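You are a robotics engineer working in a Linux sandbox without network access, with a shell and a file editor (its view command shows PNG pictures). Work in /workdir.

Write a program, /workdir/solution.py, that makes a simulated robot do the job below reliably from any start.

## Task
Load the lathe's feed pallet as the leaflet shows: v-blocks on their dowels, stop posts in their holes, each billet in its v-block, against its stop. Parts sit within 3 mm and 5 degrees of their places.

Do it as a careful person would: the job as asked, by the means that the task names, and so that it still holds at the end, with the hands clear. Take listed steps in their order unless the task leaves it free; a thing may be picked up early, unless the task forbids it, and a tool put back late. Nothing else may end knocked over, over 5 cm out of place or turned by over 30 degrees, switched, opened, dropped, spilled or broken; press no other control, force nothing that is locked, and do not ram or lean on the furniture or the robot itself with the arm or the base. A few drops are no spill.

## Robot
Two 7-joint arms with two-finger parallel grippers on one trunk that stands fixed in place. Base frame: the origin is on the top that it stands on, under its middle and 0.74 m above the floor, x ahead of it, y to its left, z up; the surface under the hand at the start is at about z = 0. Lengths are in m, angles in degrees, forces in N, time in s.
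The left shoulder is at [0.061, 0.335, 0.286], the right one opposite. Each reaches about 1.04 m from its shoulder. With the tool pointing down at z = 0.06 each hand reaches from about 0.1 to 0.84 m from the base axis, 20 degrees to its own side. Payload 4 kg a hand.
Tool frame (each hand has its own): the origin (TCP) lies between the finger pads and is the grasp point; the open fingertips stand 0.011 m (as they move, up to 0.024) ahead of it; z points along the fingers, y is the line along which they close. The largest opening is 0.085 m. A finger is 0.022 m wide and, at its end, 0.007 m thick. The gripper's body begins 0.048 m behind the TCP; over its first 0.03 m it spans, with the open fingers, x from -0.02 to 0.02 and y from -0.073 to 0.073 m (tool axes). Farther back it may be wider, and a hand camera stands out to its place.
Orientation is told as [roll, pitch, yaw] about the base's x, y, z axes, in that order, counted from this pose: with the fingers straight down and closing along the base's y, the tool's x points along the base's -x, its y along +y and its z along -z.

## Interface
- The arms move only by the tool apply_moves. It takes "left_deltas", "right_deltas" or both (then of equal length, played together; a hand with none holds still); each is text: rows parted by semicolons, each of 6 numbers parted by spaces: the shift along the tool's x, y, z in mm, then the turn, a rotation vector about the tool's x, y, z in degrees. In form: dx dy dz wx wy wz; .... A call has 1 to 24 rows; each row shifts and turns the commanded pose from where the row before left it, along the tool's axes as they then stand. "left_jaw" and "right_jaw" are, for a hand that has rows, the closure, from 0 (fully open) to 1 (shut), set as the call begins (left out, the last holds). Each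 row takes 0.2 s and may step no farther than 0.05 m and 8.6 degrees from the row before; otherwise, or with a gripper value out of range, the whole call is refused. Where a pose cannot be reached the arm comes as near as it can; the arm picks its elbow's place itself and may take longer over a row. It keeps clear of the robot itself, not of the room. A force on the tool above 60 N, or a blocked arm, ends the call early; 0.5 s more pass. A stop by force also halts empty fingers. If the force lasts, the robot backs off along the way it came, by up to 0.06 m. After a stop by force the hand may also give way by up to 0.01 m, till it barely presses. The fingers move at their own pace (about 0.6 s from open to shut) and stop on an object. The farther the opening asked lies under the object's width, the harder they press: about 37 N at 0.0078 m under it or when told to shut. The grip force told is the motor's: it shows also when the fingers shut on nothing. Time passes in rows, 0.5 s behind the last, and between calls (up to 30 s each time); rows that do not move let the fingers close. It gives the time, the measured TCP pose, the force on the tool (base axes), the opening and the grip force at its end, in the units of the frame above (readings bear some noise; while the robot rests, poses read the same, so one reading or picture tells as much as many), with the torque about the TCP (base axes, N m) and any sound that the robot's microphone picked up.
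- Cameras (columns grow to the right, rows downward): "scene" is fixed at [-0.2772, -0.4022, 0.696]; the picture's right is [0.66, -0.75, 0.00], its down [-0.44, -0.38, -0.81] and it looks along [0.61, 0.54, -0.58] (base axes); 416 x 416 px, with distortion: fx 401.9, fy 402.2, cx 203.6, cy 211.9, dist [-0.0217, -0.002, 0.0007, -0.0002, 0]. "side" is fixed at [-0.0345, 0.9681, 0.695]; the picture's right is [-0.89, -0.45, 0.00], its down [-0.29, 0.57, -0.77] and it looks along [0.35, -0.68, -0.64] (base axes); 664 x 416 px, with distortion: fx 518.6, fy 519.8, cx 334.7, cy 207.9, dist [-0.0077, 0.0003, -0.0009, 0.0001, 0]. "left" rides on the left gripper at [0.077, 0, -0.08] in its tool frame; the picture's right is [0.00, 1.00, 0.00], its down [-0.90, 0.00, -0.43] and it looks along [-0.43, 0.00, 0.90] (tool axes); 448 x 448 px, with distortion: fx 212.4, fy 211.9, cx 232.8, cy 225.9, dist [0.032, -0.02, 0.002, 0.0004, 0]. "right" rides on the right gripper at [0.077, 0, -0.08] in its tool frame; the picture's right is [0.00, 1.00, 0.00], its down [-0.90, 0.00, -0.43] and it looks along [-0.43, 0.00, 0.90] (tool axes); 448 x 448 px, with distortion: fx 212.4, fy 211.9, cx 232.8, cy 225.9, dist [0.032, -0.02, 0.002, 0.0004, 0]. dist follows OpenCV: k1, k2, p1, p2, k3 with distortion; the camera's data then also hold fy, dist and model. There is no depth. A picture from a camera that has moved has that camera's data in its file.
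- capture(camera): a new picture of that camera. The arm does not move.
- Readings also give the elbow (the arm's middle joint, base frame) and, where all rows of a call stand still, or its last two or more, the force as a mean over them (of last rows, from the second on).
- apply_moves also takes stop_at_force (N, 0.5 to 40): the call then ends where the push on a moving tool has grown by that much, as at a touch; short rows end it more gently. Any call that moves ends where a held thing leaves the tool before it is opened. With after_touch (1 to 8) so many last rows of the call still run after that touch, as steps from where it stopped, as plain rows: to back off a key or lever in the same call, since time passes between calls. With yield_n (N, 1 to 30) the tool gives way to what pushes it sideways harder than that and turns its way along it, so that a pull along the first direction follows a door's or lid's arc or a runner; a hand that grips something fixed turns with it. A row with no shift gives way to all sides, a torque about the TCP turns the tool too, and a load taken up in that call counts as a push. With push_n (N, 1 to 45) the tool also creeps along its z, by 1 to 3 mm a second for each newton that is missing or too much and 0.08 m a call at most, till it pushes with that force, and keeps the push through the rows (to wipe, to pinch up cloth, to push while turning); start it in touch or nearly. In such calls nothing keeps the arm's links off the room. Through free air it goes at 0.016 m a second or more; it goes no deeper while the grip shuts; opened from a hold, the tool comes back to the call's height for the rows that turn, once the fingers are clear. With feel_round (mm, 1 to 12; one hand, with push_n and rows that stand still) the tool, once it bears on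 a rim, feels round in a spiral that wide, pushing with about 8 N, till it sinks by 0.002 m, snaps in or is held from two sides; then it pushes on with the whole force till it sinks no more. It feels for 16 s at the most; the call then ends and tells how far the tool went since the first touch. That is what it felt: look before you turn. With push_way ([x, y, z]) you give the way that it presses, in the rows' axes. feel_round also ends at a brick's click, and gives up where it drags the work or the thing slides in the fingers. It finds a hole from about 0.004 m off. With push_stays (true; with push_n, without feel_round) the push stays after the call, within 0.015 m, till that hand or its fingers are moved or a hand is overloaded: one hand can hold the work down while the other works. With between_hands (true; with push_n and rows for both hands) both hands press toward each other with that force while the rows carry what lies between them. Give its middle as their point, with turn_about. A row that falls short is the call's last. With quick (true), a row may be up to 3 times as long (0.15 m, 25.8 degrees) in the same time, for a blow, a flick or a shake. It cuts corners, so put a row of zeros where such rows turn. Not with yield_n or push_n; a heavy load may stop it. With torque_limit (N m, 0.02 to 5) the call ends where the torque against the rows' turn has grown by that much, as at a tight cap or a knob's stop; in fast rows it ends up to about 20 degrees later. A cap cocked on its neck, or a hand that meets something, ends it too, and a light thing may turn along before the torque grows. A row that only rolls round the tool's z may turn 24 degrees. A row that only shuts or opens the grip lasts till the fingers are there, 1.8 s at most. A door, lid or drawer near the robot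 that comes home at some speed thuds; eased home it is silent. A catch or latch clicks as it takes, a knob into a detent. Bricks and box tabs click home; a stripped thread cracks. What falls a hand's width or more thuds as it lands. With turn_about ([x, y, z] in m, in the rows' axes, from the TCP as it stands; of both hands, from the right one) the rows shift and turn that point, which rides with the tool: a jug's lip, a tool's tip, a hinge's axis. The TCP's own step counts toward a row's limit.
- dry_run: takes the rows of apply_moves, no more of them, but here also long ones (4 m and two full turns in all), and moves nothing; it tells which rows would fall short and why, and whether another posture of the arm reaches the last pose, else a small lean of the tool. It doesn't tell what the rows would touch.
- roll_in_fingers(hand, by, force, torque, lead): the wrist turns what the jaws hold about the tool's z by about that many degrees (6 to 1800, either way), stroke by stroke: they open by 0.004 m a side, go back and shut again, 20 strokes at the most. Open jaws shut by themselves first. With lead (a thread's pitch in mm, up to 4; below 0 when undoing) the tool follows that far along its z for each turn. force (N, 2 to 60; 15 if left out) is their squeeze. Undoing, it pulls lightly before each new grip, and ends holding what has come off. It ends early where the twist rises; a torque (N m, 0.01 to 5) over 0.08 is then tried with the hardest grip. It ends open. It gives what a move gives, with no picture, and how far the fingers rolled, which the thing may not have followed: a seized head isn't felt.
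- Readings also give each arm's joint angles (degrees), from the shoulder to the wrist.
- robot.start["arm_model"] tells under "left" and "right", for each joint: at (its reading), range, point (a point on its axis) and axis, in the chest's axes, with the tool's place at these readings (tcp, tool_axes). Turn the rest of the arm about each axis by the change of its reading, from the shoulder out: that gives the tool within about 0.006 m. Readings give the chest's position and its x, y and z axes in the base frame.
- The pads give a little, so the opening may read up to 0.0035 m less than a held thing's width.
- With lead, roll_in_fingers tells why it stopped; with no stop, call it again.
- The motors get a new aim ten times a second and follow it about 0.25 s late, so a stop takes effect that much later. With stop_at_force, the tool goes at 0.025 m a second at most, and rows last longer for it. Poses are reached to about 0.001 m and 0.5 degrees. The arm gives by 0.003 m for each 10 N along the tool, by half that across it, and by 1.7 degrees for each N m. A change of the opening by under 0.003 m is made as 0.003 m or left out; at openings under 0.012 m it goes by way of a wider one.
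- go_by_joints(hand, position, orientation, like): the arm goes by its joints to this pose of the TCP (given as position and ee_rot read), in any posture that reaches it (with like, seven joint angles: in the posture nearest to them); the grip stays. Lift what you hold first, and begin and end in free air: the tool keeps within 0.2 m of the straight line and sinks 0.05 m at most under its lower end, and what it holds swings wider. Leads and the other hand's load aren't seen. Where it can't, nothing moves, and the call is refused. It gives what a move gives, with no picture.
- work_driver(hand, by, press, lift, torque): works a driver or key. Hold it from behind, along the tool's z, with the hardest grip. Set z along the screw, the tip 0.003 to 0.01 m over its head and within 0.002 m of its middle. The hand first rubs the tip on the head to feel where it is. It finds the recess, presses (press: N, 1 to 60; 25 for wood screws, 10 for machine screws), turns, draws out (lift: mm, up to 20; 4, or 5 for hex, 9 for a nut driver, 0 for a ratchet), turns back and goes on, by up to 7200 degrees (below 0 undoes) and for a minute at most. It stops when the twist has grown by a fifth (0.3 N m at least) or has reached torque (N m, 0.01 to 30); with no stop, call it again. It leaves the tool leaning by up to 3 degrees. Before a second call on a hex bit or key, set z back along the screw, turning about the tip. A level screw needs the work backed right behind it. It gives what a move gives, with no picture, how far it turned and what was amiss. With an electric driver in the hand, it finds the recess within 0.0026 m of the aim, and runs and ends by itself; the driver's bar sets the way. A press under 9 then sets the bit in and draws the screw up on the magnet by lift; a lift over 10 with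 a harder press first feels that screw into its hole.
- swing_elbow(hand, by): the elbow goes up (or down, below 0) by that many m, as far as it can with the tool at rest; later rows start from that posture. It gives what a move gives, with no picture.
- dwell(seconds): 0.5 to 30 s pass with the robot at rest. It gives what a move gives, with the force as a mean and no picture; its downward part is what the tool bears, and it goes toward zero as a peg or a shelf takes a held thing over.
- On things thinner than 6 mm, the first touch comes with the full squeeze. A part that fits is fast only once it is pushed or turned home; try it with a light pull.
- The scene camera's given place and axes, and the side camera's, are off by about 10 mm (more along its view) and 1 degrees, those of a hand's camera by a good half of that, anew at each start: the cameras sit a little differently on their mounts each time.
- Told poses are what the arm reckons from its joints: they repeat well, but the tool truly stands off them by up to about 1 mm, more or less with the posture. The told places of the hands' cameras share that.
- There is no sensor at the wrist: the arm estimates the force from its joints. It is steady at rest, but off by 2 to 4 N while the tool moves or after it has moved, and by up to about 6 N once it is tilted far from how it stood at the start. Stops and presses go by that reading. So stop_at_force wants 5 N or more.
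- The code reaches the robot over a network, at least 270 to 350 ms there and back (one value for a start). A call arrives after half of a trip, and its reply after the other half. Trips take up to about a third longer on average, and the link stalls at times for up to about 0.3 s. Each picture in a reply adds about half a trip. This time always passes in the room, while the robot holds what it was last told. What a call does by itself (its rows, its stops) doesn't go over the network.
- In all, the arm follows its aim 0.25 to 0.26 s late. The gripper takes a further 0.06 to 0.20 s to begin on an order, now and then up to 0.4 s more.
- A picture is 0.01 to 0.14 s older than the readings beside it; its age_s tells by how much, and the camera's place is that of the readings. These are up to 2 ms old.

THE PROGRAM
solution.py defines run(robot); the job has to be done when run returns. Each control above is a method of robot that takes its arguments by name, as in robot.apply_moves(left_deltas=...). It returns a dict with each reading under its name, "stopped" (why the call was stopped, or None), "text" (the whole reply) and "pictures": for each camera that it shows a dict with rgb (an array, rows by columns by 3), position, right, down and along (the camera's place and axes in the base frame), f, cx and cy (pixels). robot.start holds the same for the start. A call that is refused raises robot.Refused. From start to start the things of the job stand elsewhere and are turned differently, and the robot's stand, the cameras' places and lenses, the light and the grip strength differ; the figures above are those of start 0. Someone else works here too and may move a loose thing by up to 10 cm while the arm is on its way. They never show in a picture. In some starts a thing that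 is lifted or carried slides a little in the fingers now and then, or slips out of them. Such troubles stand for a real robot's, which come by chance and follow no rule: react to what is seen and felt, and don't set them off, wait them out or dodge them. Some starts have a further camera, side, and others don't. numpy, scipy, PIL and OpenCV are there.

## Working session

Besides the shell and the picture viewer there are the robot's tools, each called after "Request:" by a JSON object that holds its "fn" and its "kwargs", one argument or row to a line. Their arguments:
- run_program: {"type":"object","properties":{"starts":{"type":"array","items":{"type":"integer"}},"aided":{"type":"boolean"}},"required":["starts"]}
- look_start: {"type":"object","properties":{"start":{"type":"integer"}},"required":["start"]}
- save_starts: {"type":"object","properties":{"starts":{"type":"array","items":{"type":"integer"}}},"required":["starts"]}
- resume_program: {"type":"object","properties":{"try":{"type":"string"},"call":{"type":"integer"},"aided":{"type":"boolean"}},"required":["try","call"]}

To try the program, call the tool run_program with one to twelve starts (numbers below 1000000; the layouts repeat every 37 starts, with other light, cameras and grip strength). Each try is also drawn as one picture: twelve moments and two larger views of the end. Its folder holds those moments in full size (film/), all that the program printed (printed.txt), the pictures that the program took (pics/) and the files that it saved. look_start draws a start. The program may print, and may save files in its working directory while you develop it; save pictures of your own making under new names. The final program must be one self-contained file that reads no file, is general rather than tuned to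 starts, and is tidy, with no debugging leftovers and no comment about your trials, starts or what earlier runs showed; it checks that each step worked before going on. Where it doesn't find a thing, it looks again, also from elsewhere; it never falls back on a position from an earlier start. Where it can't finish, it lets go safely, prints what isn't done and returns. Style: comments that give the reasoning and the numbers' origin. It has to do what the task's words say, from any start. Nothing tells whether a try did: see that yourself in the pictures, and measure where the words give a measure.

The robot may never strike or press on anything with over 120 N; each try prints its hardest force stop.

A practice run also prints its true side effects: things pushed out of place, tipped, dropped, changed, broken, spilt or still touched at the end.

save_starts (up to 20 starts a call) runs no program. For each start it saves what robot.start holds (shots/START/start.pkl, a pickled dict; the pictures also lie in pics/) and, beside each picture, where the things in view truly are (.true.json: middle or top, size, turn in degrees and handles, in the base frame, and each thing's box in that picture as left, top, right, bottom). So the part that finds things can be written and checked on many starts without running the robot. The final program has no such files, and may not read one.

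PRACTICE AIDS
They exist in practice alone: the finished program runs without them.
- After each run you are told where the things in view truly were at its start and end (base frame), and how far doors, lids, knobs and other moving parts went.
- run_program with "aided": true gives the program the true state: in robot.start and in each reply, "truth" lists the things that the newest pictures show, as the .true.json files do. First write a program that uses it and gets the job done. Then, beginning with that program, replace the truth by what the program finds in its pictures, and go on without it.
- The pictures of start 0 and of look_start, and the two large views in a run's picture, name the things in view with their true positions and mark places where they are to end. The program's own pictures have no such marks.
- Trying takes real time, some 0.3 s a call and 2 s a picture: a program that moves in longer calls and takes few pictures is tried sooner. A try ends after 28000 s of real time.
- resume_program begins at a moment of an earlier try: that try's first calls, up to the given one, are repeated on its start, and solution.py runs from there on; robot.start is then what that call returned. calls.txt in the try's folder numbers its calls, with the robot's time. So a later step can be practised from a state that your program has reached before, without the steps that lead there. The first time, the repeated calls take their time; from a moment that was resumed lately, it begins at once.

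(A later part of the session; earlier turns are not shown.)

```bash
cd /workdir; ls; ls dev dev/parts; wc -l dev/parts/*; cat dev/build.sh
```

```text
dev
pics
runs
shots
solution.py
start0
dev:
a.png
b.png
ba.py
bak
base.py
brief.py
build.sh
cache
cal.pkl
cam.py
check.py
data.py
gaps.py
he0.pkl
inject.py
kin0.py
lib.py
mkcal.py
mont.py
old_job.py
old_view.py
parts
pics.py
rec.py
replay.py
side0.png
side1.png
side2.png
stub.py
sub.py
survey_collector.py
t_begin.py
t_body.py
t_cand.py
t_fallen.py
t_find.py
t_fit.py
t_fit2.py
t_fix.py
t_fixt.py
t_holes.py
t_hunt.py
t_hunt2.py
t_inhand.py
t_insp.py
t_insp2.py
t_model.py
t_plan.py
t_scene.py
t_shove.py
t_vis.py
tab.py
x.py
x2.py
x_capture.py

dev/parts:
a_head.py
b_geom.py
c_shapes.py
d_view.py
e_arm.py
f1_search.py
f2_parts.py
g_plan.py
h_scene.py
i_job.py
   19 dev/parts/a_head.py
  160 dev/parts/b_geom.py
  136 dev/parts/c_shapes.py
  226 dev/parts/d_view.py
  207 dev/parts/e_arm.py
  182 dev/parts/f1_search.py
  138 dev/parts/f2_parts.py
  188 dev/parts/g_plan.py
  259 dev/parts/h_scene.py
  441 dev/parts/i_job.py
 1956 total
#!/bin/bash
# build.sh final|dev|inject "KINDS=Post;CHANCE=(1,.5);ORACLE=1;LAST_STEP=2"
cd /workdir; cat dev/parts/*.py > solution.py
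[ "$1" != final ] && cat dev/stub.py >> solution.py
[ "$1" == inject ] && cat dev/inject.py >> solution.py && echo "$2" >> solution.py
tar czf dev/bak/$(date +%d%H%M%S).tgz dev/parts
python3 -c "import ast;ast.parse(open('solution.py').read())" && wc -l solution.py
```

```bash
cd /workdir; cat dev/parts/a_head.py dev/parts/b_geom.py dev/parts/c_shapes.py
```

```text
"""Load the lathe's feed pallet: five v-blocks, five stop posts, five billets.

Everything is found with the two hand cameras, by fitting the edges of solid
models to the pictures.  Each part is then fetched with a grip chosen for reach
and clearance, measured again in the fingers above its place, set down against
a force limit and inspected.  Lengths are in m, angles in degrees, forces in N.
"""
import itertools
from collections import namedtuple
from contextlib import suppress
from functools import cached_property, lru_cache

import cv2
import numpy as np
from scipy.ndimage import maximum_filter
from scipy.spatial import ConvexHull
from scipy.spatial.distance import cdist
from scipy.spatial.transform import Rotation

# ------------------------------------------------------------------ geometry

X, Y, Z = np.eye(3)
inv = np.linalg.inv
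norm = np.linalg.norm


def unit(v):
    return np.asarray(v, float) / np.maximum(norm(v, axis=-1, keepdims=True), 1e-12)


def wrap(angle):
    return (angle + 180) % 360 - 180


def heading(v):
    return np.degrees(np.arctan2(v[1], v[0]))


def angle_about(a, b, axis):
    return np.degrees(np.arctan2(np.cross(a, b) @ axis, a @ b))


def shift(*offset):
    T = np.eye(4)
    T[:3, 3] = np.ravel(offset)
    return T


def turn(vector):
    """Pose that turns by a rotation vector in degrees."""
    T = np.eye(4)
    T[:3, :3] = cv2.Rodrigues(np.radians(np.asarray(vector, float)))[0]
    return T


def twist(T):
    """Shift and rotation vector of a pose, as six numbers."""
    return np.r_[T[:3, 3], Rotation.from_matrix(T[:3, :3]).as_rotvec(degrees=True)]


def untwist(six):
    T = turn(six[3:])
    T[:3, 3] = six[:3]
    return T


def carry(T, points):
    return points @ T[:3, :3].T + T[:3, 3]


def apart(A, B):
    """Distance and angle between two poses."""
    six = twist(inv(A) @ B)
    return norm(six[:3]), norm(six[3:])


def box(xs, ys, zs):
    return np.array(list(itertools.product(xs, ys, zs)), float)


def circle(radius, z, x=0.0, y=0.0, count=24):
    a = np.linspace(0, 2 * np.pi, count, endpoint=False)
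    return np.c_[x + radius * np.cos(a), y + radius * np.sin(a), np.full(count, z)]


def drum(radius, low, high, x=0.0, y=0.0):
    return np.vstack([circle(radius, z, x, y, 16) for z in (low, high)])


class Shape:
    """A rigid thing: convex solids for hiding and clearance, edges for fitting."""

    def __init__(self, *solids):
        self.solids = solids
        self.planes = [np.unique(ConvexHull(s).equations.round(6), axis=0) for s in solids]
        self.corners = np.vstack(solids)
        self.low, self.high = self.corners.min(0), self.corners.max(0)
        self.middle = (self.low + self.high) / 2
        self.radius = norm(self.corners - self.middle, axis=1).max()
        self.edges = np.empty((0, 9))   # point, direction, way to the brighter side (or 0)
        self.barrel = None              # radius, bottom and top of a round side along z

    def add_line(self, *corners, step=0.003, bright=0):
        """Straight edges, without their rounded ends; bright is 1 where the side of their middle is brighter."""
        for a, b in zip(np.array(corners[:-1]), np.array(corners[1:])):
            count = max(1, round(norm(b - a) / step) - 1)
            inward = bright * unit(np.mean(corners, axis=0) - (a + b) / 2)
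            for k in np.arange(1, count + 1) / (count + 1):
                self.edges = np.vstack([self.edges, np.r_[a + k * (b - a), unit(b - a), inward]])

    def add_circle(self, radius, z, x=0.0, y=0.0, bright=0, count=16):
        """A level round edge; bright is 1 where its outside is brighter, -1 its inside."""
        out = circle(1, 0, count=count)
        rows = np.c_[circle(radius, z, x, y, count), np.cross(Z, out), bright * out]
        self.edges = np.vstack([self.edges, rows])

    def outline(self, eye):
        """The edges, with the two lines along which a round side turns away from eye."""
        if self.barrel is None:
            return self.edges
        radius, low, high = self.barrel
        spread = np.degrees(np.arccos(radius / max(norm(eye[:2]), 1.01 * radius)))
        heights = np.linspace(low, high, int((high - low) / 0.003) + 2)[1:-1]
        rows = np.zeros((2, len(heights), 9))
        for row, a in zip(rows, np.radians(heading(eye) + np.array([-spread, spread]))):
            row[:, :2], row[:, 2], row[:, 5] = (radius * np.cos(a), radius * np.sin(a)), heights, 1
        return np.vstack([self.edges, *rows])

    def distance(self, points):
        """How far points lie outside (never overestimated); below 0 inside."""
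        return np.min([(points @ p[:, :3].T + p[:, 3]).max(1) for p in self.planes], axis=0)

    def hides(self, eye, points, grow):
        """Which points the shape, grown by a margin, hides from eye."""
        hidden = np.zeros(len(points), bool)
        for p in self.planes:
            outside = p[:, :3] @ eye + p[:, 3] - grow
            rate = (points - eye) @ p[:, :3].T + 1e-12
            crossing = -outside / rate
            enter = np.where(rate < 0, crossing, 0).max(1)
            leave = np.where(rate > 0, crossing, 1).min(1)
            hidden |= enter < np.minimum(leave, 1)
        return hidden

    @cached_property
    def skins(self):
        """Points on each solid's surface, about a fifth of its size apart."""
        weights = np.array([w for w in itertools.product(range(6), repeat=3) if sum(w) == 5]) / 5
        skins = []
        for solid in self.solids:
            points = np.vstack([solid, *weights @ solid[ConvexHull(solid).simplices]])
            cell = np.clip(np.ptp(solid, axis=0) / 4, 0.002, 0.012)
            skins.append(points[np.unique(np.round(points / cell), axis=0, return_index=True)[1]])
        return skins

    @cached_property
    def skin(self):
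        points = np.vstack(self.skins)
        return points[self.distance(points) > -1e-4]

    @cached_property
    def probes(self):
        """Some fifty points spread evenly over the surface."""
        return self.skin[np.unique(np.round(self.skin / self.radius * 4), axis=0, return_index=True)[1]]


def clearance(points, obstacles, enough=0.05):
    """The least distance from points to obstacles, given as (shape, pose); at most enough."""
    middle = (points.min(0) + points.max(0)) / 2
    radius = norm(points.max(0) - middle)
    for shape, T in obstacles:
        if norm(carry(T, shape.middle) - middle) < radius + shape.radius + enough:
            local = (points - T[:3, 3]) @ T[:3, :3]
            local = local[((local > shape.low - abs(enough)) & (local < shape.high + abs(enough))).all(1)]
            if len(local):
                enough = min(enough, shape.distance(local).min())
    return enough


# ---------------------------------------------------------------- the things
# Sizes were measured on close pictures of the parts and by touching the bench.

PLATE_TOP = 0.019
DOWEL_TOP = 0.030
PITCH = 0.076                    # between the pallet's stations, along its x
BLOCK_Y = -0.0025                # a v-block's middle on the pallet; its dowels are LUG either side
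LUG = 0.028
NEAR_HOLE, FAR_HOLE = 0.0455, 0.0655
GROOVE = 0.014                   # height of the foot of the 90 degree groove in a v-block
POST_RADIUS, POST_LENGTH, SPIGOT = 0.008, 0.065, 0.012
RACK_TOP, RACK_HOLES = 0.017, 0.044 * np.arange(-2, 3)
SQUARE = [(-1, -1), (1, -1), (1, 1), (-1, 1), (-1, -1)]

# The leaflet's plan, stations 1 to 5: v-block and its height; billet, its length and diameter.
PLAN = [("blue", 0.033, "aluminium", 0.120, 0.045),
        ("green", 0.026, "copper", 0.080, 0.028),
        ("red", 0.031, "nylon", 0.120, 0.040),
        ("yellow", 0.028, "steel", 0.080, 0.032),
        ("white", 0.025, "brass", 0.120, 0.025)]


def pallet_shape():
    """Origin on the bench under the middle; x from station 1 to 5, y toward the holes."""
    length, width = 0.1958, 0.0827
    stations = PITCH * np.arange(-2, 3)
    dowels = list(itertools.product(stations, (BLOCK_Y - LUG, BLOCK_Y + LUG)))
    shape = Shape(box((-length, length), (-width, width), (0, PLATE_TOP)),
                  *(drum(0.0033, PLATE_TOP, DOWEL_TOP, x, y) for x, y in dowels))
    for z in (0.0017, PLATE_TOP - 0.0003):
        shape.add_line(*((x * length, y * width, z) for x, y in SQUARE), step=0.012)
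    for x, y in itertools.product(stations, (NEAR_HOLE, FAR_HOLE)):     # the white rings
        shape.add_circle(0.0082, PLATE_TOP, x, y, bright=-1)
        shape.add_circle(0.0058, PLATE_TOP, x, y, bright=1)
    return shape


def block_shape(height):
    """Origin under the middle; the groove and the two lugs lie along y."""
    side, end, lug_side, lug_end, lug_top = 0.024, 0.020, 0.015, 0.037, 0.006
    mouth = height - GROOVE
    halves = [np.array([(s * x, y, z) for y in (-end, end) for x, z in
                        ((0, 0), (side, 0), (side, height), (mouth, height), (0, GROOVE))]) for s in (-1, 1)]
    shape = Shape(*halves, box((-lug_side, lug_side), (-lug_end, lug_end), (0, lug_top)))
    for s, t in itertools.product((-1, 1), repeat=2):
        def line(*corners):
            shape.add_line(*((s * x, t * y, z) for x, y, z in corners))
        line((0, end, GROOVE), (mouth, end, height), (side, end, height), (side, end, 0), (lug_side, end, 0))
        for x, z in ((side, 0), (side, height), (mouth, height)):
            line((x, 0, z), (x, end, z))
        for z in (0, lug_top):
            line((lug_side, end, z), (lug_side, lug_end - 0.002, z))
            line((lug_side - 0.002, lug_end, z), (0, lug_end, z))
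    for y in (-LUG, LUG):
        shape.add_circle(0.0045, lug_top, 0, y, bright=1)
    return shape


def billet_shape(length, diameter):
    """Origin in the middle, axis along z."""
    shape = Shape(drum(diameter / 2, -length / 2, length / 2))
    shape.barrel = (diameter / 2, -length / 2, length / 2)
    for z in (-length / 2, length / 2):
        shape.add_circle(diameter / 2 - 0.0005, z, count=32)
    return shape


def post_shape():
    """Origin at the shoulder that the post stands on, axis along z, spigot below, top chamfered."""
    top = POST_LENGTH - SPIGOT
    face, rim = (0.0069, top), (POST_RADIUS - 0.0001, top - 0.0014)
    shape = Shape(np.vstack([drum(POST_RADIUS, 0, rim[1]), circle(*face, count=16)]), drum(0.005, -SPIGOT, 0))
    shape.barrel = (POST_RADIUS, 0, rim[1])
    for radius, z in (face, rim, (POST_RADIUS - 0.0002, 0.0006), (0.0047, 0.0006 - SPIGOT)):
        shape.add_circle(radius, z, count=32)
    return shape


def rack_shape(*solids):
    """The posts' wooden rack, along y, with any further solids."""
    length, width = 0.107, 0.015
    shape = Shape(box((-width, width), (-length, length), (0, RACK_TOP)), *solids)
    for z in (0, RACK_TOP):
        shape.add_line(*((x * width, y * length, z) for x, y in SQUARE), step=0.006)
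    return shape


def full_rack_shape():
    """The rack with its five posts, which tell it from other wooden things."""
    top = RACK_TOP + POST_LENGTH - SPIGOT
    shape = rack_shape(*(drum(POST_RADIUS - 0.001, RACK_TOP, top, 0, y) for y in RACK_HOLES))
    for y in RACK_HOLES:
        shape.add_circle(POST_RADIUS - 0.0005, top, 0, y)
    shape.middle[2] = 0.012     # the height at which its colour is looked for
    return shape


def leaflet_shape():
    """An A3 sheet on a stand, leaning back along x by 30 degrees; origin at the middle of its lower edge."""
    sheet = [((x + 1) / 2 * 0.149, y * 0.212, 0.004 + (x + 1) / 2 * 0.258) for x, y in SQUARE]
    shape = Shape(np.vstack([sheet, box((0, 0.19), (-0.212, 0.212), (0,))]))
    shape.add_line(*sheet, step=0.012, bright=1)
    return shape


def fingertip(gap):
    """How far the fingertips stand ahead of the TCP: they swing on 57 mm links."""
    return np.sqrt(0.05715 ** 2 - (gap / 2 - 0.0049) ** 2) - 0.0326


@lru_cache(maxsize=None)
def hand_shape(gap_mm):
    """The gripper, its camera and the wrist, in the tool frame."""
    pad, tip = gap_mm / 2000, fingertip(gap_mm / 1000)
    finger = [(pad, tip), (pad + 0.007, tip), (pad + 0.012, tip - 0.009),
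              (pad + 0.015, tip - 0.038), (pad, tip - 0.038)]
    knuckle = [(pad + 0.002, tip - 0.038), (pad + 0.015, tip - 0.038), (pad + 0.031, tip - 0.047),
               (pad + 0.031, tip - 0.056), (pad + 0.002, tip - 0.056)]
    links = [(pad + 0.001, tip - 0.052), (pad + 0.031, tip - 0.052), (0.068, -0.070),
             (0.068, -0.093), (0.006, -0.080)]
    solids = [np.array([(x, s * y, z) for x in (-half, half) for y, z in profile])
              for s in (-1, 1) for profile, half in ((finger, 0.011), (knuckle, 0.014), (links, 0.020))]
    palm = np.vstack([box((-0.02, 0.02), (-0.02, 0.02), (-0.062,)), drum(0.039, -0.145, -0.085)])
    return Shape(*solids, palm,
                 box((-0.060, -0.035), (-0.022, 0.022), (-0.118, -0.075)),     # box opposite the camera
                 box((0.030, 0.078), (-0.047, 0.047), (-0.175, -0.135)),       # the wrist's own sensor head
                 drum(0.040, -0.340, -0.145),
                 box((0.035, 0.102), (-0.022, 0.022), (-0.112, -0.072)))       # camera on its bracket


@lru_cache(maxsize=None)
def finger_shape(gap_mm):
    """The part of the hand that its own camera sees."""
    return Shape(*hand_shape(gap_mm).solids[:6])
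```

```bash
cd /workdir; cat dev/parts/d_view.py dev/parts/e_arm.py
```

```text
# -------------------------------------------------------------------- seeing

# The hand camera in the tool frame as the robot tells it; calibrate() finds the true offset.
CAMERA = shift(0.0772, 0, -0.080) @ turn(-25.52 * Y) @ turn(90 * Z)


class Camera:
    """What is learnt about a hand camera; its views share it, so that it holds for older ones too."""

    def __init__(self):
        self.mount = CAMERA             # its pose in the tool frame
        self.bench = np.zeros(3)        # the bench top's tones in its pictures


class View:
    """A hand camera's picture, with where the hand stood."""

    def __init__(self, picture, gap, camera):
        told = shift(picture["position"])
        axes = np.array([picture[k] for k in ("right", "down", "along")], float).T
        told[:3, :3] = Rotation.from_matrix(axes).as_matrix()
        self.hand = told @ inv(CAMERA)
        self.camera = camera
        self.fingers = finger_shape(round(gap * 1000))
        self.focal = np.array([picture["f"], picture.get("fy", picture["f"])])
        self.centre = np.array([picture["cx"], picture["cy"]])
        self.dist = np.array(picture.get("dist", np.zeros(5)), float)
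        self.rgb = cv2.GaussianBlur(np.asarray(picture["rgb"], np.float32), (0, 0), 0.5)
        # The gripper's body fills the picture from 36 degrees under its middle on.
        self.size = np.array([self.rgb.shape[1], min(self.rgb.shape[0], int(picture["cy"] + 0.73 * picture["f"]))])

    @property
    def eye(self):
        return self.hand @ self.camera.mount

    def pixels(self, points):
        """Where points of the camera's frame show."""
        x, y = (points[:, :2] / np.maximum(points[:, 2:], 1e-3)).T
        k1, k2, p1, p2, k3 = self.dist
        r = np.minimum(x * x + y * y, 2.5)          # the lens model holds only within the picture
        gain = 1 + r * (k1 + r * (k2 + r * k3))
        return self.centre + self.focal * np.c_[x * gain + 2 * p1 * x * y + p2 * (r + 2 * x * x),
                                                y * gain + 2 * p2 * x * y + p1 * (r + 2 * y * y)]

    def project(self, points):
        return self.pixels(carry(inv(self.eye), points))

    def sees(self, points, others=()):
        """Which points of the base frame are in the picture and not behind fingers or others."""
        uv = self.project(points)
        seen = ((uv > 3) & (uv < self.size - 4)).all(1)
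        eye = self.eye[:3, 3]
        for shape, T in [(self.fingers, self.hand), *others]:
            # only sight lines that pass through the thing's bounding sphere need the exact test
            toward, rays = carry(T, shape.middle) - eye, points - eye
            along = np.clip(rays @ toward / (rays * rays).sum(1), 0, 1)
            near = seen & (norm(rays * along[:, None] - toward, axis=1) < shape.radius + 0.002)
            if near.any():
                back = inv(T)
                seen[near] = ~shape.hides(carry(back, eye), carry(back, points[near]), 0.0012)
        return seen

    def open_pixels(self, others):
        """1 in the picture, but 0 on the fingers and on others."""
        mask = np.ones(self.size[::-1], np.uint8)
        for shape, T in [(self.fingers, self.hand), *others]:
            for skin in shape.skins:
                points = carry(inv(self.eye) @ T, skin)
                points = points[points[:, 2] > 0.1 * norm(points, axis=1)]      # those before the lens
                if len(points):
                    cv2.fillConvexPoly(mask, cv2.convexHull(self.pixels(points).astype(np.int32)), 0)
        return cv2.erode(mask, np.ones((5, 5)), borderValue=0).astype(np.float32)


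def sample(image, uv):
    """Image values at positions given as an array of rows by columns by 2."""
    return cv2.remap(image, np.asarray(uv, np.float32), None, cv2.INTER_LINEAR, None, cv2.BORDER_REPLICATE)


STEP = 0.5          # pixels between the samples across an edge
FEW = 15            # fewer visible edge points than this do not fix a pose


def edge_profiles(view, shape, placed, steps, others, reach):
    """Contrast across each visible model edge, and how each parameter would move that edge.

    placed is the shape's pose in the camera's frame; steps are the same after a
    small change of each parameter in turn.
    """
    eye = inv(placed)[:3, 3]
    edges = shape.outline(eye)
    edges = edges[~shape.hides(eye, edges[:, :3], -0.0005)]
    edges = edges[view.sees(carry(view.eye @ placed, edges[:, :3]), others)]
    if not len(edges):
        return np.empty((0, int(2 * reach / STEP) + 1)), np.empty((0, len(steps)))
    points = edges[:, :3]
    uv = view.pixels(carry(placed, points))
    along = unit(view.pixels(carry(placed, points + 1e-4 * edges[:, 3:6])) - uv)
    across = along[:, ::-1] * [1, -1]
    sign = np.sign(((view.pixels(carry(placed, points + 1e-4 * edges[:, 6:])) - uv) * across).sum(1))
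    offsets = np.arange(-reach - 3.5, reach + 3.5 + STEP / 2, STEP)
    line = uv[:, None] + offsets[:, None] * across[:, None]
    colours = sum(sample(view.rgb, line + k * along[:, None]) for k in (-1, 0, 1)) / 3
    # The rise over 2 pixels, less a share of the rise over 7, so that soft shadows and highlights drop out.
    rise = colours[:, 9:-5] - colours[:, 5:-9] - 0.22 * (colours[:, 14:] - colours[:, :-14])
    # Contrast is judged against the local brightness, so that dim and bright pictures read alike.
    contrast = norm(rise, axis=2) / (norm(colours, axis=2).mean(1, keepdims=True) + 60)
    contrast[sign[:, None] * rise.sum(2) < 0] = 0
    moves = np.array([((view.pixels(carry(T, points)) - uv) * across).sum(1) for T in steps]).T
    return contrast, moves


def strength(contrast):
    """0 for picture grain, near 1 for any real edge, so that no single edge outvotes the rest."""
    return contrast ** 2 / (contrast ** 2 + 0.035 ** 2)


def peaks(contrast):
    """Strength of the edges in each profile: 0 except where the contrast is greatest."""
    return np.where(contrast >= maximum_filter(contrast, (1, 3)), strength(contrast), 0)


def best_guesses(contrast, moves, x, spread):
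    """The three best different steps from x: many random ones, each pulled onto its nearest edges."""
    votes, rows = peaks(contrast).astype(np.float32), np.arange(len(contrast))
    offsets = STEP * (np.arange(votes.shape[1], dtype=np.float32) - votes.shape[1] // 2)
    tries = spread * np.random.default_rng(0).normal(size=(1500, len(x)))
    tries[0] = 0
    products = (moves[:, :, None] * moves[:, None]).reshape(len(moves), -1)
    for width, keep in ((max(2, offsets[-1] / 8), 150), (1.5, 60), (1.0, 30)):
        pulls = votes[:, None] * np.exp(-0.5 * ((offsets[:, None] - offsets) / width) ** 2)
        worth, nearest = pulls.max(2), offsets[pulls.argmax(2)]
        worth[:, [0, -1]] = 0
        for _ in range(3):
            index = np.clip(np.rint((tries @ moves.T - offsets[0]) / STEP), 0, len(offsets) - 1).astype(int)
            order = np.argsort(0.002 * ((x + tries) ** 2).sum(1) - worth[rows, index].mean(1))[:keep]
            weight, aim = worth[rows, index[order]] ** 2 / width ** 2, nearest[rows, index[order]]
            normal = (weight @ products).reshape(-1, len(x), len(x)) + np.eye(len(x))
            tries = np.linalg.solve(normal, ((weight * aim) @ moves - x)[..., None])[..., 0]
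        shifts = tries @ moves.T
        twin = np.triu(cdist(shifts, shifts) < 0.7 * np.sqrt(len(moves)), 1).any(0)
        tries = tries[~twin]
    return tries[:3]


def fit_edges(views, shape, place, count, others=(), search=True):
    """Fit parameters so that the shape's edges fall on edges of the pictures.

    place(parameters, view) is the shape's pose in that camera's frame.  The
    parameters are scaled so that 1 is their expected size.  Returns them and their
    support: the share of the visible edge points that found an edge, about 0.3 by chance.
    """
    def measure(x, reach):
        parts = [edge_profiles(v, shape, place(x, v), [place(x + 0.01 * e, v) for e in np.eye(count)],
                               others, reach) for v in views]
        return np.vstack([p[0] for p in parts]), np.vstack([p[1] for p in parts]) / 0.01

    def guesses(x, spread):
        moves = measure(x, 1)[1]
        if len(moves) < FEW:
            return []
        contrast, moves = measure(x, int(np.clip(2.5 * spread * np.median(norm(moves, axis=1)), 4, 30)))
        return list(x + best_guesses(contrast, moves, x, spread))

    def polish(x):
        for width in (1.2, 0.7, 0.5):
            contrast, moves = measure(x, 3)
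            if len(moves) < FEW:
                return x, 0.0
            before, here, after = contrast[:, :-2], contrast[:, 1:-1], contrast[:, 2:]
            offset = STEP * (np.arange(here.shape[1]) + 1
                             + (after - before) / np.maximum(2 * (2 * here - before - after), 1e-6)) - 3
            weight = peaks(contrast)[:, 1:-1]
            pick = (np.arange(len(here)), (weight / (1 + (offset / (2 * width)) ** 2)).argmax(1))
            offset, weight = np.clip(offset[pick], -4, 4), weight[pick]
            step = np.zeros(count)
            for _ in range(4):
                w = weight / (1 + ((offset - moves @ step) / width) ** 2) ** 2
                step = np.linalg.solve(moves.T @ (w[:, None] * moves) + np.eye(count), moves.T @ (w * offset) - x)
            x = x + step
        return x, np.mean(weight * np.exp(-((offset - moves @ step) / 1.3) ** 2))

    # The profiles hold only near where they were taken, so the search is repeated from its best result.
    fits = [polish(np.zeros(count))]
    for spread in (1.2, 0.5) if search else ():
        start = fits[0][0] if spread < 1 else np.zeros(count)
        fits += [polish(x) for x in guesses(start, spread)[:3 if spread > 1 else 1]]
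        fits.sort(key=lambda fit: 0.002 * fit[0] @ fit[0] - fit[1])
    return fits[0]


def fit_pose(views, shape, start, doubt, others=(), search=True, axes=None):
    """Refine a pose.  doubt is its uncertainty along and about axes (the base's if left out)."""
    free = np.flatnonzero(doubt)
    scale = np.diag(doubt)[free]
    frame = np.eye(4) if axes is None else axes.copy()
    frame[:3, 3] = carry(start, shape.middle)
    rest = inv(frame) @ start

    def moved(x):
        return frame @ untwist(x @ scale) @ rest

    back = {view: inv(view.eye) for view in views}
    x, support = fit_edges(views, shape, lambda x, v: back[v] @ moved(x), len(free), others, search)
    return moved(x), support


def fit_mount(views, shape, pose):
    """Where a camera sits on its hand, from its pictures of one level thing: (mount, pose, support).

    The told place is off by some 5 mm and 0.5 degrees, and by up to 20 mm along the view.
    """
    scale = np.array([0.005, 0.005, 0.006, 0.6, 0.6, 0.6, 0.004, 0.004, 0.0005, 1])
    best = (CAMERA, pose, 0)
    for along in (0, 0.012, -0.012, 0.022, -0.022):
        def moved(x, start=CAMERA @ shift(along * Z)):
            return start @ untwist((x * scale)[:6]), pose @ untwist(np.r_[(x * scale)[6:9], 0, 0, x[9]])

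        x, support = fit_edges(views, shape, lambda x, v: inv(v.hand @ moved(x)[0]) @ moved(x)[1], len(scale))
        if support > best[2]:
            best = (*moved(x), support)
        if support > 0.72:
            break
    return best


# ------------------------------------------------------------------ the arms
# The lengths are those of robot.start["arm_model"].

SHOULDER = {"left": np.array([0.06, 0.33, 0.2857]), "right": np.array([0.06, -0.33, 0.2857])}
MIRROR = {"left": 1, "right": -1}
OTHER = {"left": "right", "right": "left"}
UPPER_ARM, FOREARM, HAND = 0.4208, 0.3143, 0.3095
OPEN = 0.0853                           # the gap at a closure of 0; it falls in proportion
DOWN = np.diag([-1.0, 1, -1, 1])        # the tool's axes at roll, pitch and yaw 0
ROD = Shape(drum(0.06, -0.03, 0.35))    # about one link of an arm


class Trouble(Exception):
    """A step did not work as planned; the job goes on from what the pictures show."""


def posture(side, T):
    """Joint angles, elbow and wrist for a tool pose, with the elbow straight up."""
    shoulder, fingers, s = SHOULDER[side], T[:3, 2], MIRROR[side]
    wrist = T[:3, 3] - HAND * fingers
    reach, out = norm(wrist - shoulder), unit(wrist - shoulder)
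    hinge = unit(np.cross(Z, out))
    cosine = np.clip((UPPER_ARM ** 2 + reach ** 2 - FOREARM ** 2) / (2 * UPPER_ARM * reach), -1, 1)
    upper = cosine * out + np.sqrt(1 - cosine ** 2) * np.cross(out, hinge)
    elbow = shoulder + UPPER_ARM * upper
    fore = unit(wrist - elbow)
    bend = unit(np.cross(fore, fingers))
    angles = [-s * heading(out), angle_about(Z, upper, hinge), 0, angle_about(upper, fore, hinge),
              s * angle_about(hinge, bend, fore), angle_about(fore, fingers, bend),
              s * angle_about(-bend, T[:3, 1], fingers)]
    return np.array(angles), elbow, wrist


def strain(side, T):
    """0 for an easy pose, 1 at the edge of the joints' ranges, more where it is out of reach.

    The edges lie a little inside the ranges, and away from a straight elbow or
    wrist, where the arm could not move the tool in every direction.
    """
    q = posture(side, T)[0]
    return max(0, (abs(q[0]) - 140) / 25, (q[3] - 128) / 14, (45 - q[3]) / 27, (abs(q[4]) - 90) / 60,
               (q[5] - 100) / 13, (30 - q[5]) / 16, (abs(q[6]) - 135) / 33)


def to_polar(side, T):
    """A pose as: the wrist's radius and bearing from the shoulder, the TCP's height, the
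    tool's lean (a level rotation vector) and its spin, both seen along that bearing.

    Paths that are straight in these numbers stay within reach and never wind
    the last joint through its stop, which lies at a spin of 0 and 360.
    """
    angles, _, wrist = posture(side, T)
    out = wrist - SHOULDER[side]
    seen = turn(-heading(out) * Z) @ T
    lean = unit(np.cross(-Z, seen[:3, 2])) * np.degrees(np.arccos(np.clip(-seen[2, 2], -1, 1)))
    about = 180 - MIRROR[side] * angles[6]
    spin = about + wrap(heading((turn(-lean) @ seen @ DOWN)[:, 0]) - about)
    return np.array([norm(out[:2]), heading(out), T[2, 3], lean[0], lean[1], spin])


def from_polar(side, polar):
    radius, bearing, height, lean_x, lean_y, spin = polar
    swing = turn(bearing * Z)
    T = swing @ turn([lean_x, lean_y, 0]) @ turn(spin * Z) @ DOWN
    T[:3, 3] = SHOULDER[side] + radius * swing[:3, 0] + HAND * T[:3, 2]
    T[2, 3] = height
    return T


def pointing(side, point, height, spin):
    """A pose at a height that points the tool at a point of the bench, with the wrist within easy reach."""
    out = (point - SHOULDER[side])[:2]
    radius = np.clip(norm(out), 0.32, 0.60)
    lean = np.degrees(np.arctan2(norm(out) - radius, height + HAND))
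    return from_polar(side, (radius, heading(out), height, 0, -lean, spin))


def polar_path(side, stops, step):
    """Poses through the polar stops, at most step and 7 degrees apart (a row may have 8.6)."""
    poses = [from_polar(side, stops[0])]
    for a, b in zip(stops, stops[1:]):
        for count in itertools.count(1):
            leg = [from_polar(side, a + (b - a) * k / count) for k in range(count + 1)]
            gaps = np.array([apart(p, q) for p, q in zip(leg, leg[1:])])
            if (gaps <= (step, 7)).all():
                break
        poses += leg[1:] if gaps.max() > 1e-6 else []
    return poses[1:]


def link_points(side, T):
    """Points along the middle of the upper arm and the forearm.

    The arm picks its elbow's place itself: between straight up and swung
    outward, the farther the higher the last joint reads, by 40 degrees at most.
    """
    angles, elbow, wrist = posture(side, T)
    shoulder = SHOULDER[side]
    swing = -MIRROR[side] * np.clip(12 + 0.2 * angles[6], 0, 40) * unit(wrist - shoulder)
    elbows = (elbow, shoulder + carry(turn(swing), elbow - shoulder))
    return np.vstack([np.r_[np.linspace(shoulder, e, 8)[4:], np.linspace(e, wrist, 7)[1:]] for e in elbows])


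def arm_body(side, T):
    """An arm at a tool pose, as obstacles for the other one."""
    _, elbow, wrist = posture(side, T)
    ways = [unit(end - elbow) for end in (SHOULDER[side], wrist)]
    return [(hand_shape(85), T)] + [(ROD, shift(elbow) @ turn(180 * unit(way + Z))) for way in ways]


class Arm:
    """One arm, its gripper and its camera."""

    def __init__(self, robot, side):
        self.robot, self.side = robot, side
        self.camera = Camera()
        self.load = None                # the thing in the fingers
        self.grip = None                # its pose in the tool frame
        self.width = None               # and its width between the pads
        self.note(robot.start)
        self.aim = self.pose            # rows count from the commanded pose, so it is kept track of

    def note(self, reply):
        def reading(name):
            return np.array(reply[f"{self.side}_{name}"], float)
        self.pose = shift(reading("position"))
        self.pose[:3, :3] = Rotation.from_euler("xyz", reading("ee_rot"), degrees=True).as_matrix()
        self.pose = self.pose @ DOWN
        self.gap = float(reading("finger_gap"))
        self.elbow = reading("elbow")
        self.stopped = reply.get("stopped")

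    def follow(self, poses, gap=None, **options):
        """Go through poses, one row each.  Returns False where the call was stopped."""
        if gap is not None:
            options[f"{self.side}_jaw"] = float(np.clip(1 - gap / OPEN, 0, 1))
        for first in range(0, len(poses), 24):
            part = poses[first:first + 24]
            rows = [twist(inv(a) @ b) * [1000, 1000, 1000, 1, 1, 1] for a, b in zip([self.aim, *part], part)]
            options[f"{self.side}_deltas"] = ";".join(" ".join(f"{v:.3f}" for v in row) for row in rows)
            try:
                self.note(self.robot.apply_moves(**options))
            except self.robot.Refused as refusal:
                raise Trouble(f"a move of the {self.side} hand was refused: {refusal}") from refusal
            if self.stopped:
                self.aim = self.pose
                return False
            self.aim = part[-1]
        return True

    def line(self, goal, step=0.02, gap=None, **options):
        """Go straight to goal, and come to rest there."""
        way = twist(inv(self.aim) @ goal)
        count = int(max(norm(way[:3]) / step, norm(way[3:]) / 6)) + 1
        poses = [self.aim @ untwist(way * k / count) for k in range(1, count + 1)]
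        return self.follow(poses + [goal], gap, **options)

    def reach(self, goal, within=0.003):
        """Go straight to goal through free air, making up for the joints' friction and the load's weight."""
        for _ in range(4):
            distance, angle = apart(self.pose, goal)
            if distance < within and angle < 900 * within:      # 0.4 degrees are as good as 0.45 mm
                return
            self.aim = self.pose
            if not self.line(goal, 0.012):
                raise Trouble(f"the {self.side} hand was {self.stopped}")
        if apart(self.pose, goal)[0] > 0.004:
            raise Trouble(f"the {self.side} hand fell short")

    def fingers(self, gap):
        """Open or close; the still rows cover the gripper's delay and travel."""
        self.follow([self.aim] * 4, gap)

    def settle(self, height):
        """Press gently on down to a height, giving way sideways, so that a taper can lead the load in."""
        self.aim = self.pose
        self.line(shift(0, 0, height - self.pose[2, 3]) @ self.pose, 0.0015, yield_n=2, stop_at_force=10)
        self.aim = self.pose

    def feel_in(self):
        """Feel round for a hole while pressing straight down."""
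        self.follow([self.aim] * 2, push_n=8, feel_round=6, push_way=(-self.pose[2, :3]).tolist())
        self.aim = self.pose

    def holding(self):
        return self.gap > self.width - 0.005 and "left the" not in (self.stopped or "")

    def swing(self, goal):
        """Go by the joints, into the posture that posture() describes."""
        orientation = Rotation.from_matrix((goal @ DOWN)[:3, :3]).as_euler("xyz", degrees=True)
        self.note(self.robot.go_by_joints(hand=self.side, position=goal[:3, 3].tolist(),
                                          orientation=orientation.tolist(),
                                          like=posture(self.side, goal)[0].tolist()))
        self.aim = self.pose

    def raise_elbow(self):
        """Put the elbow back on top, if it has swung aside by more than some 15 degrees."""
        drop = posture(self.side, self.pose)[1][2] - self.elbow[2]
        if drop > 0.01:
            with suppress(self.robot.Refused):
                self.note(self.robot.swing_elbow(hand=self.side, by=float(drop)))
                self.aim = self.pose

    def look(self):
        return View(self.robot.capture(camera=self.side)["pictures"][self.side], self.gap, self.camera)
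```

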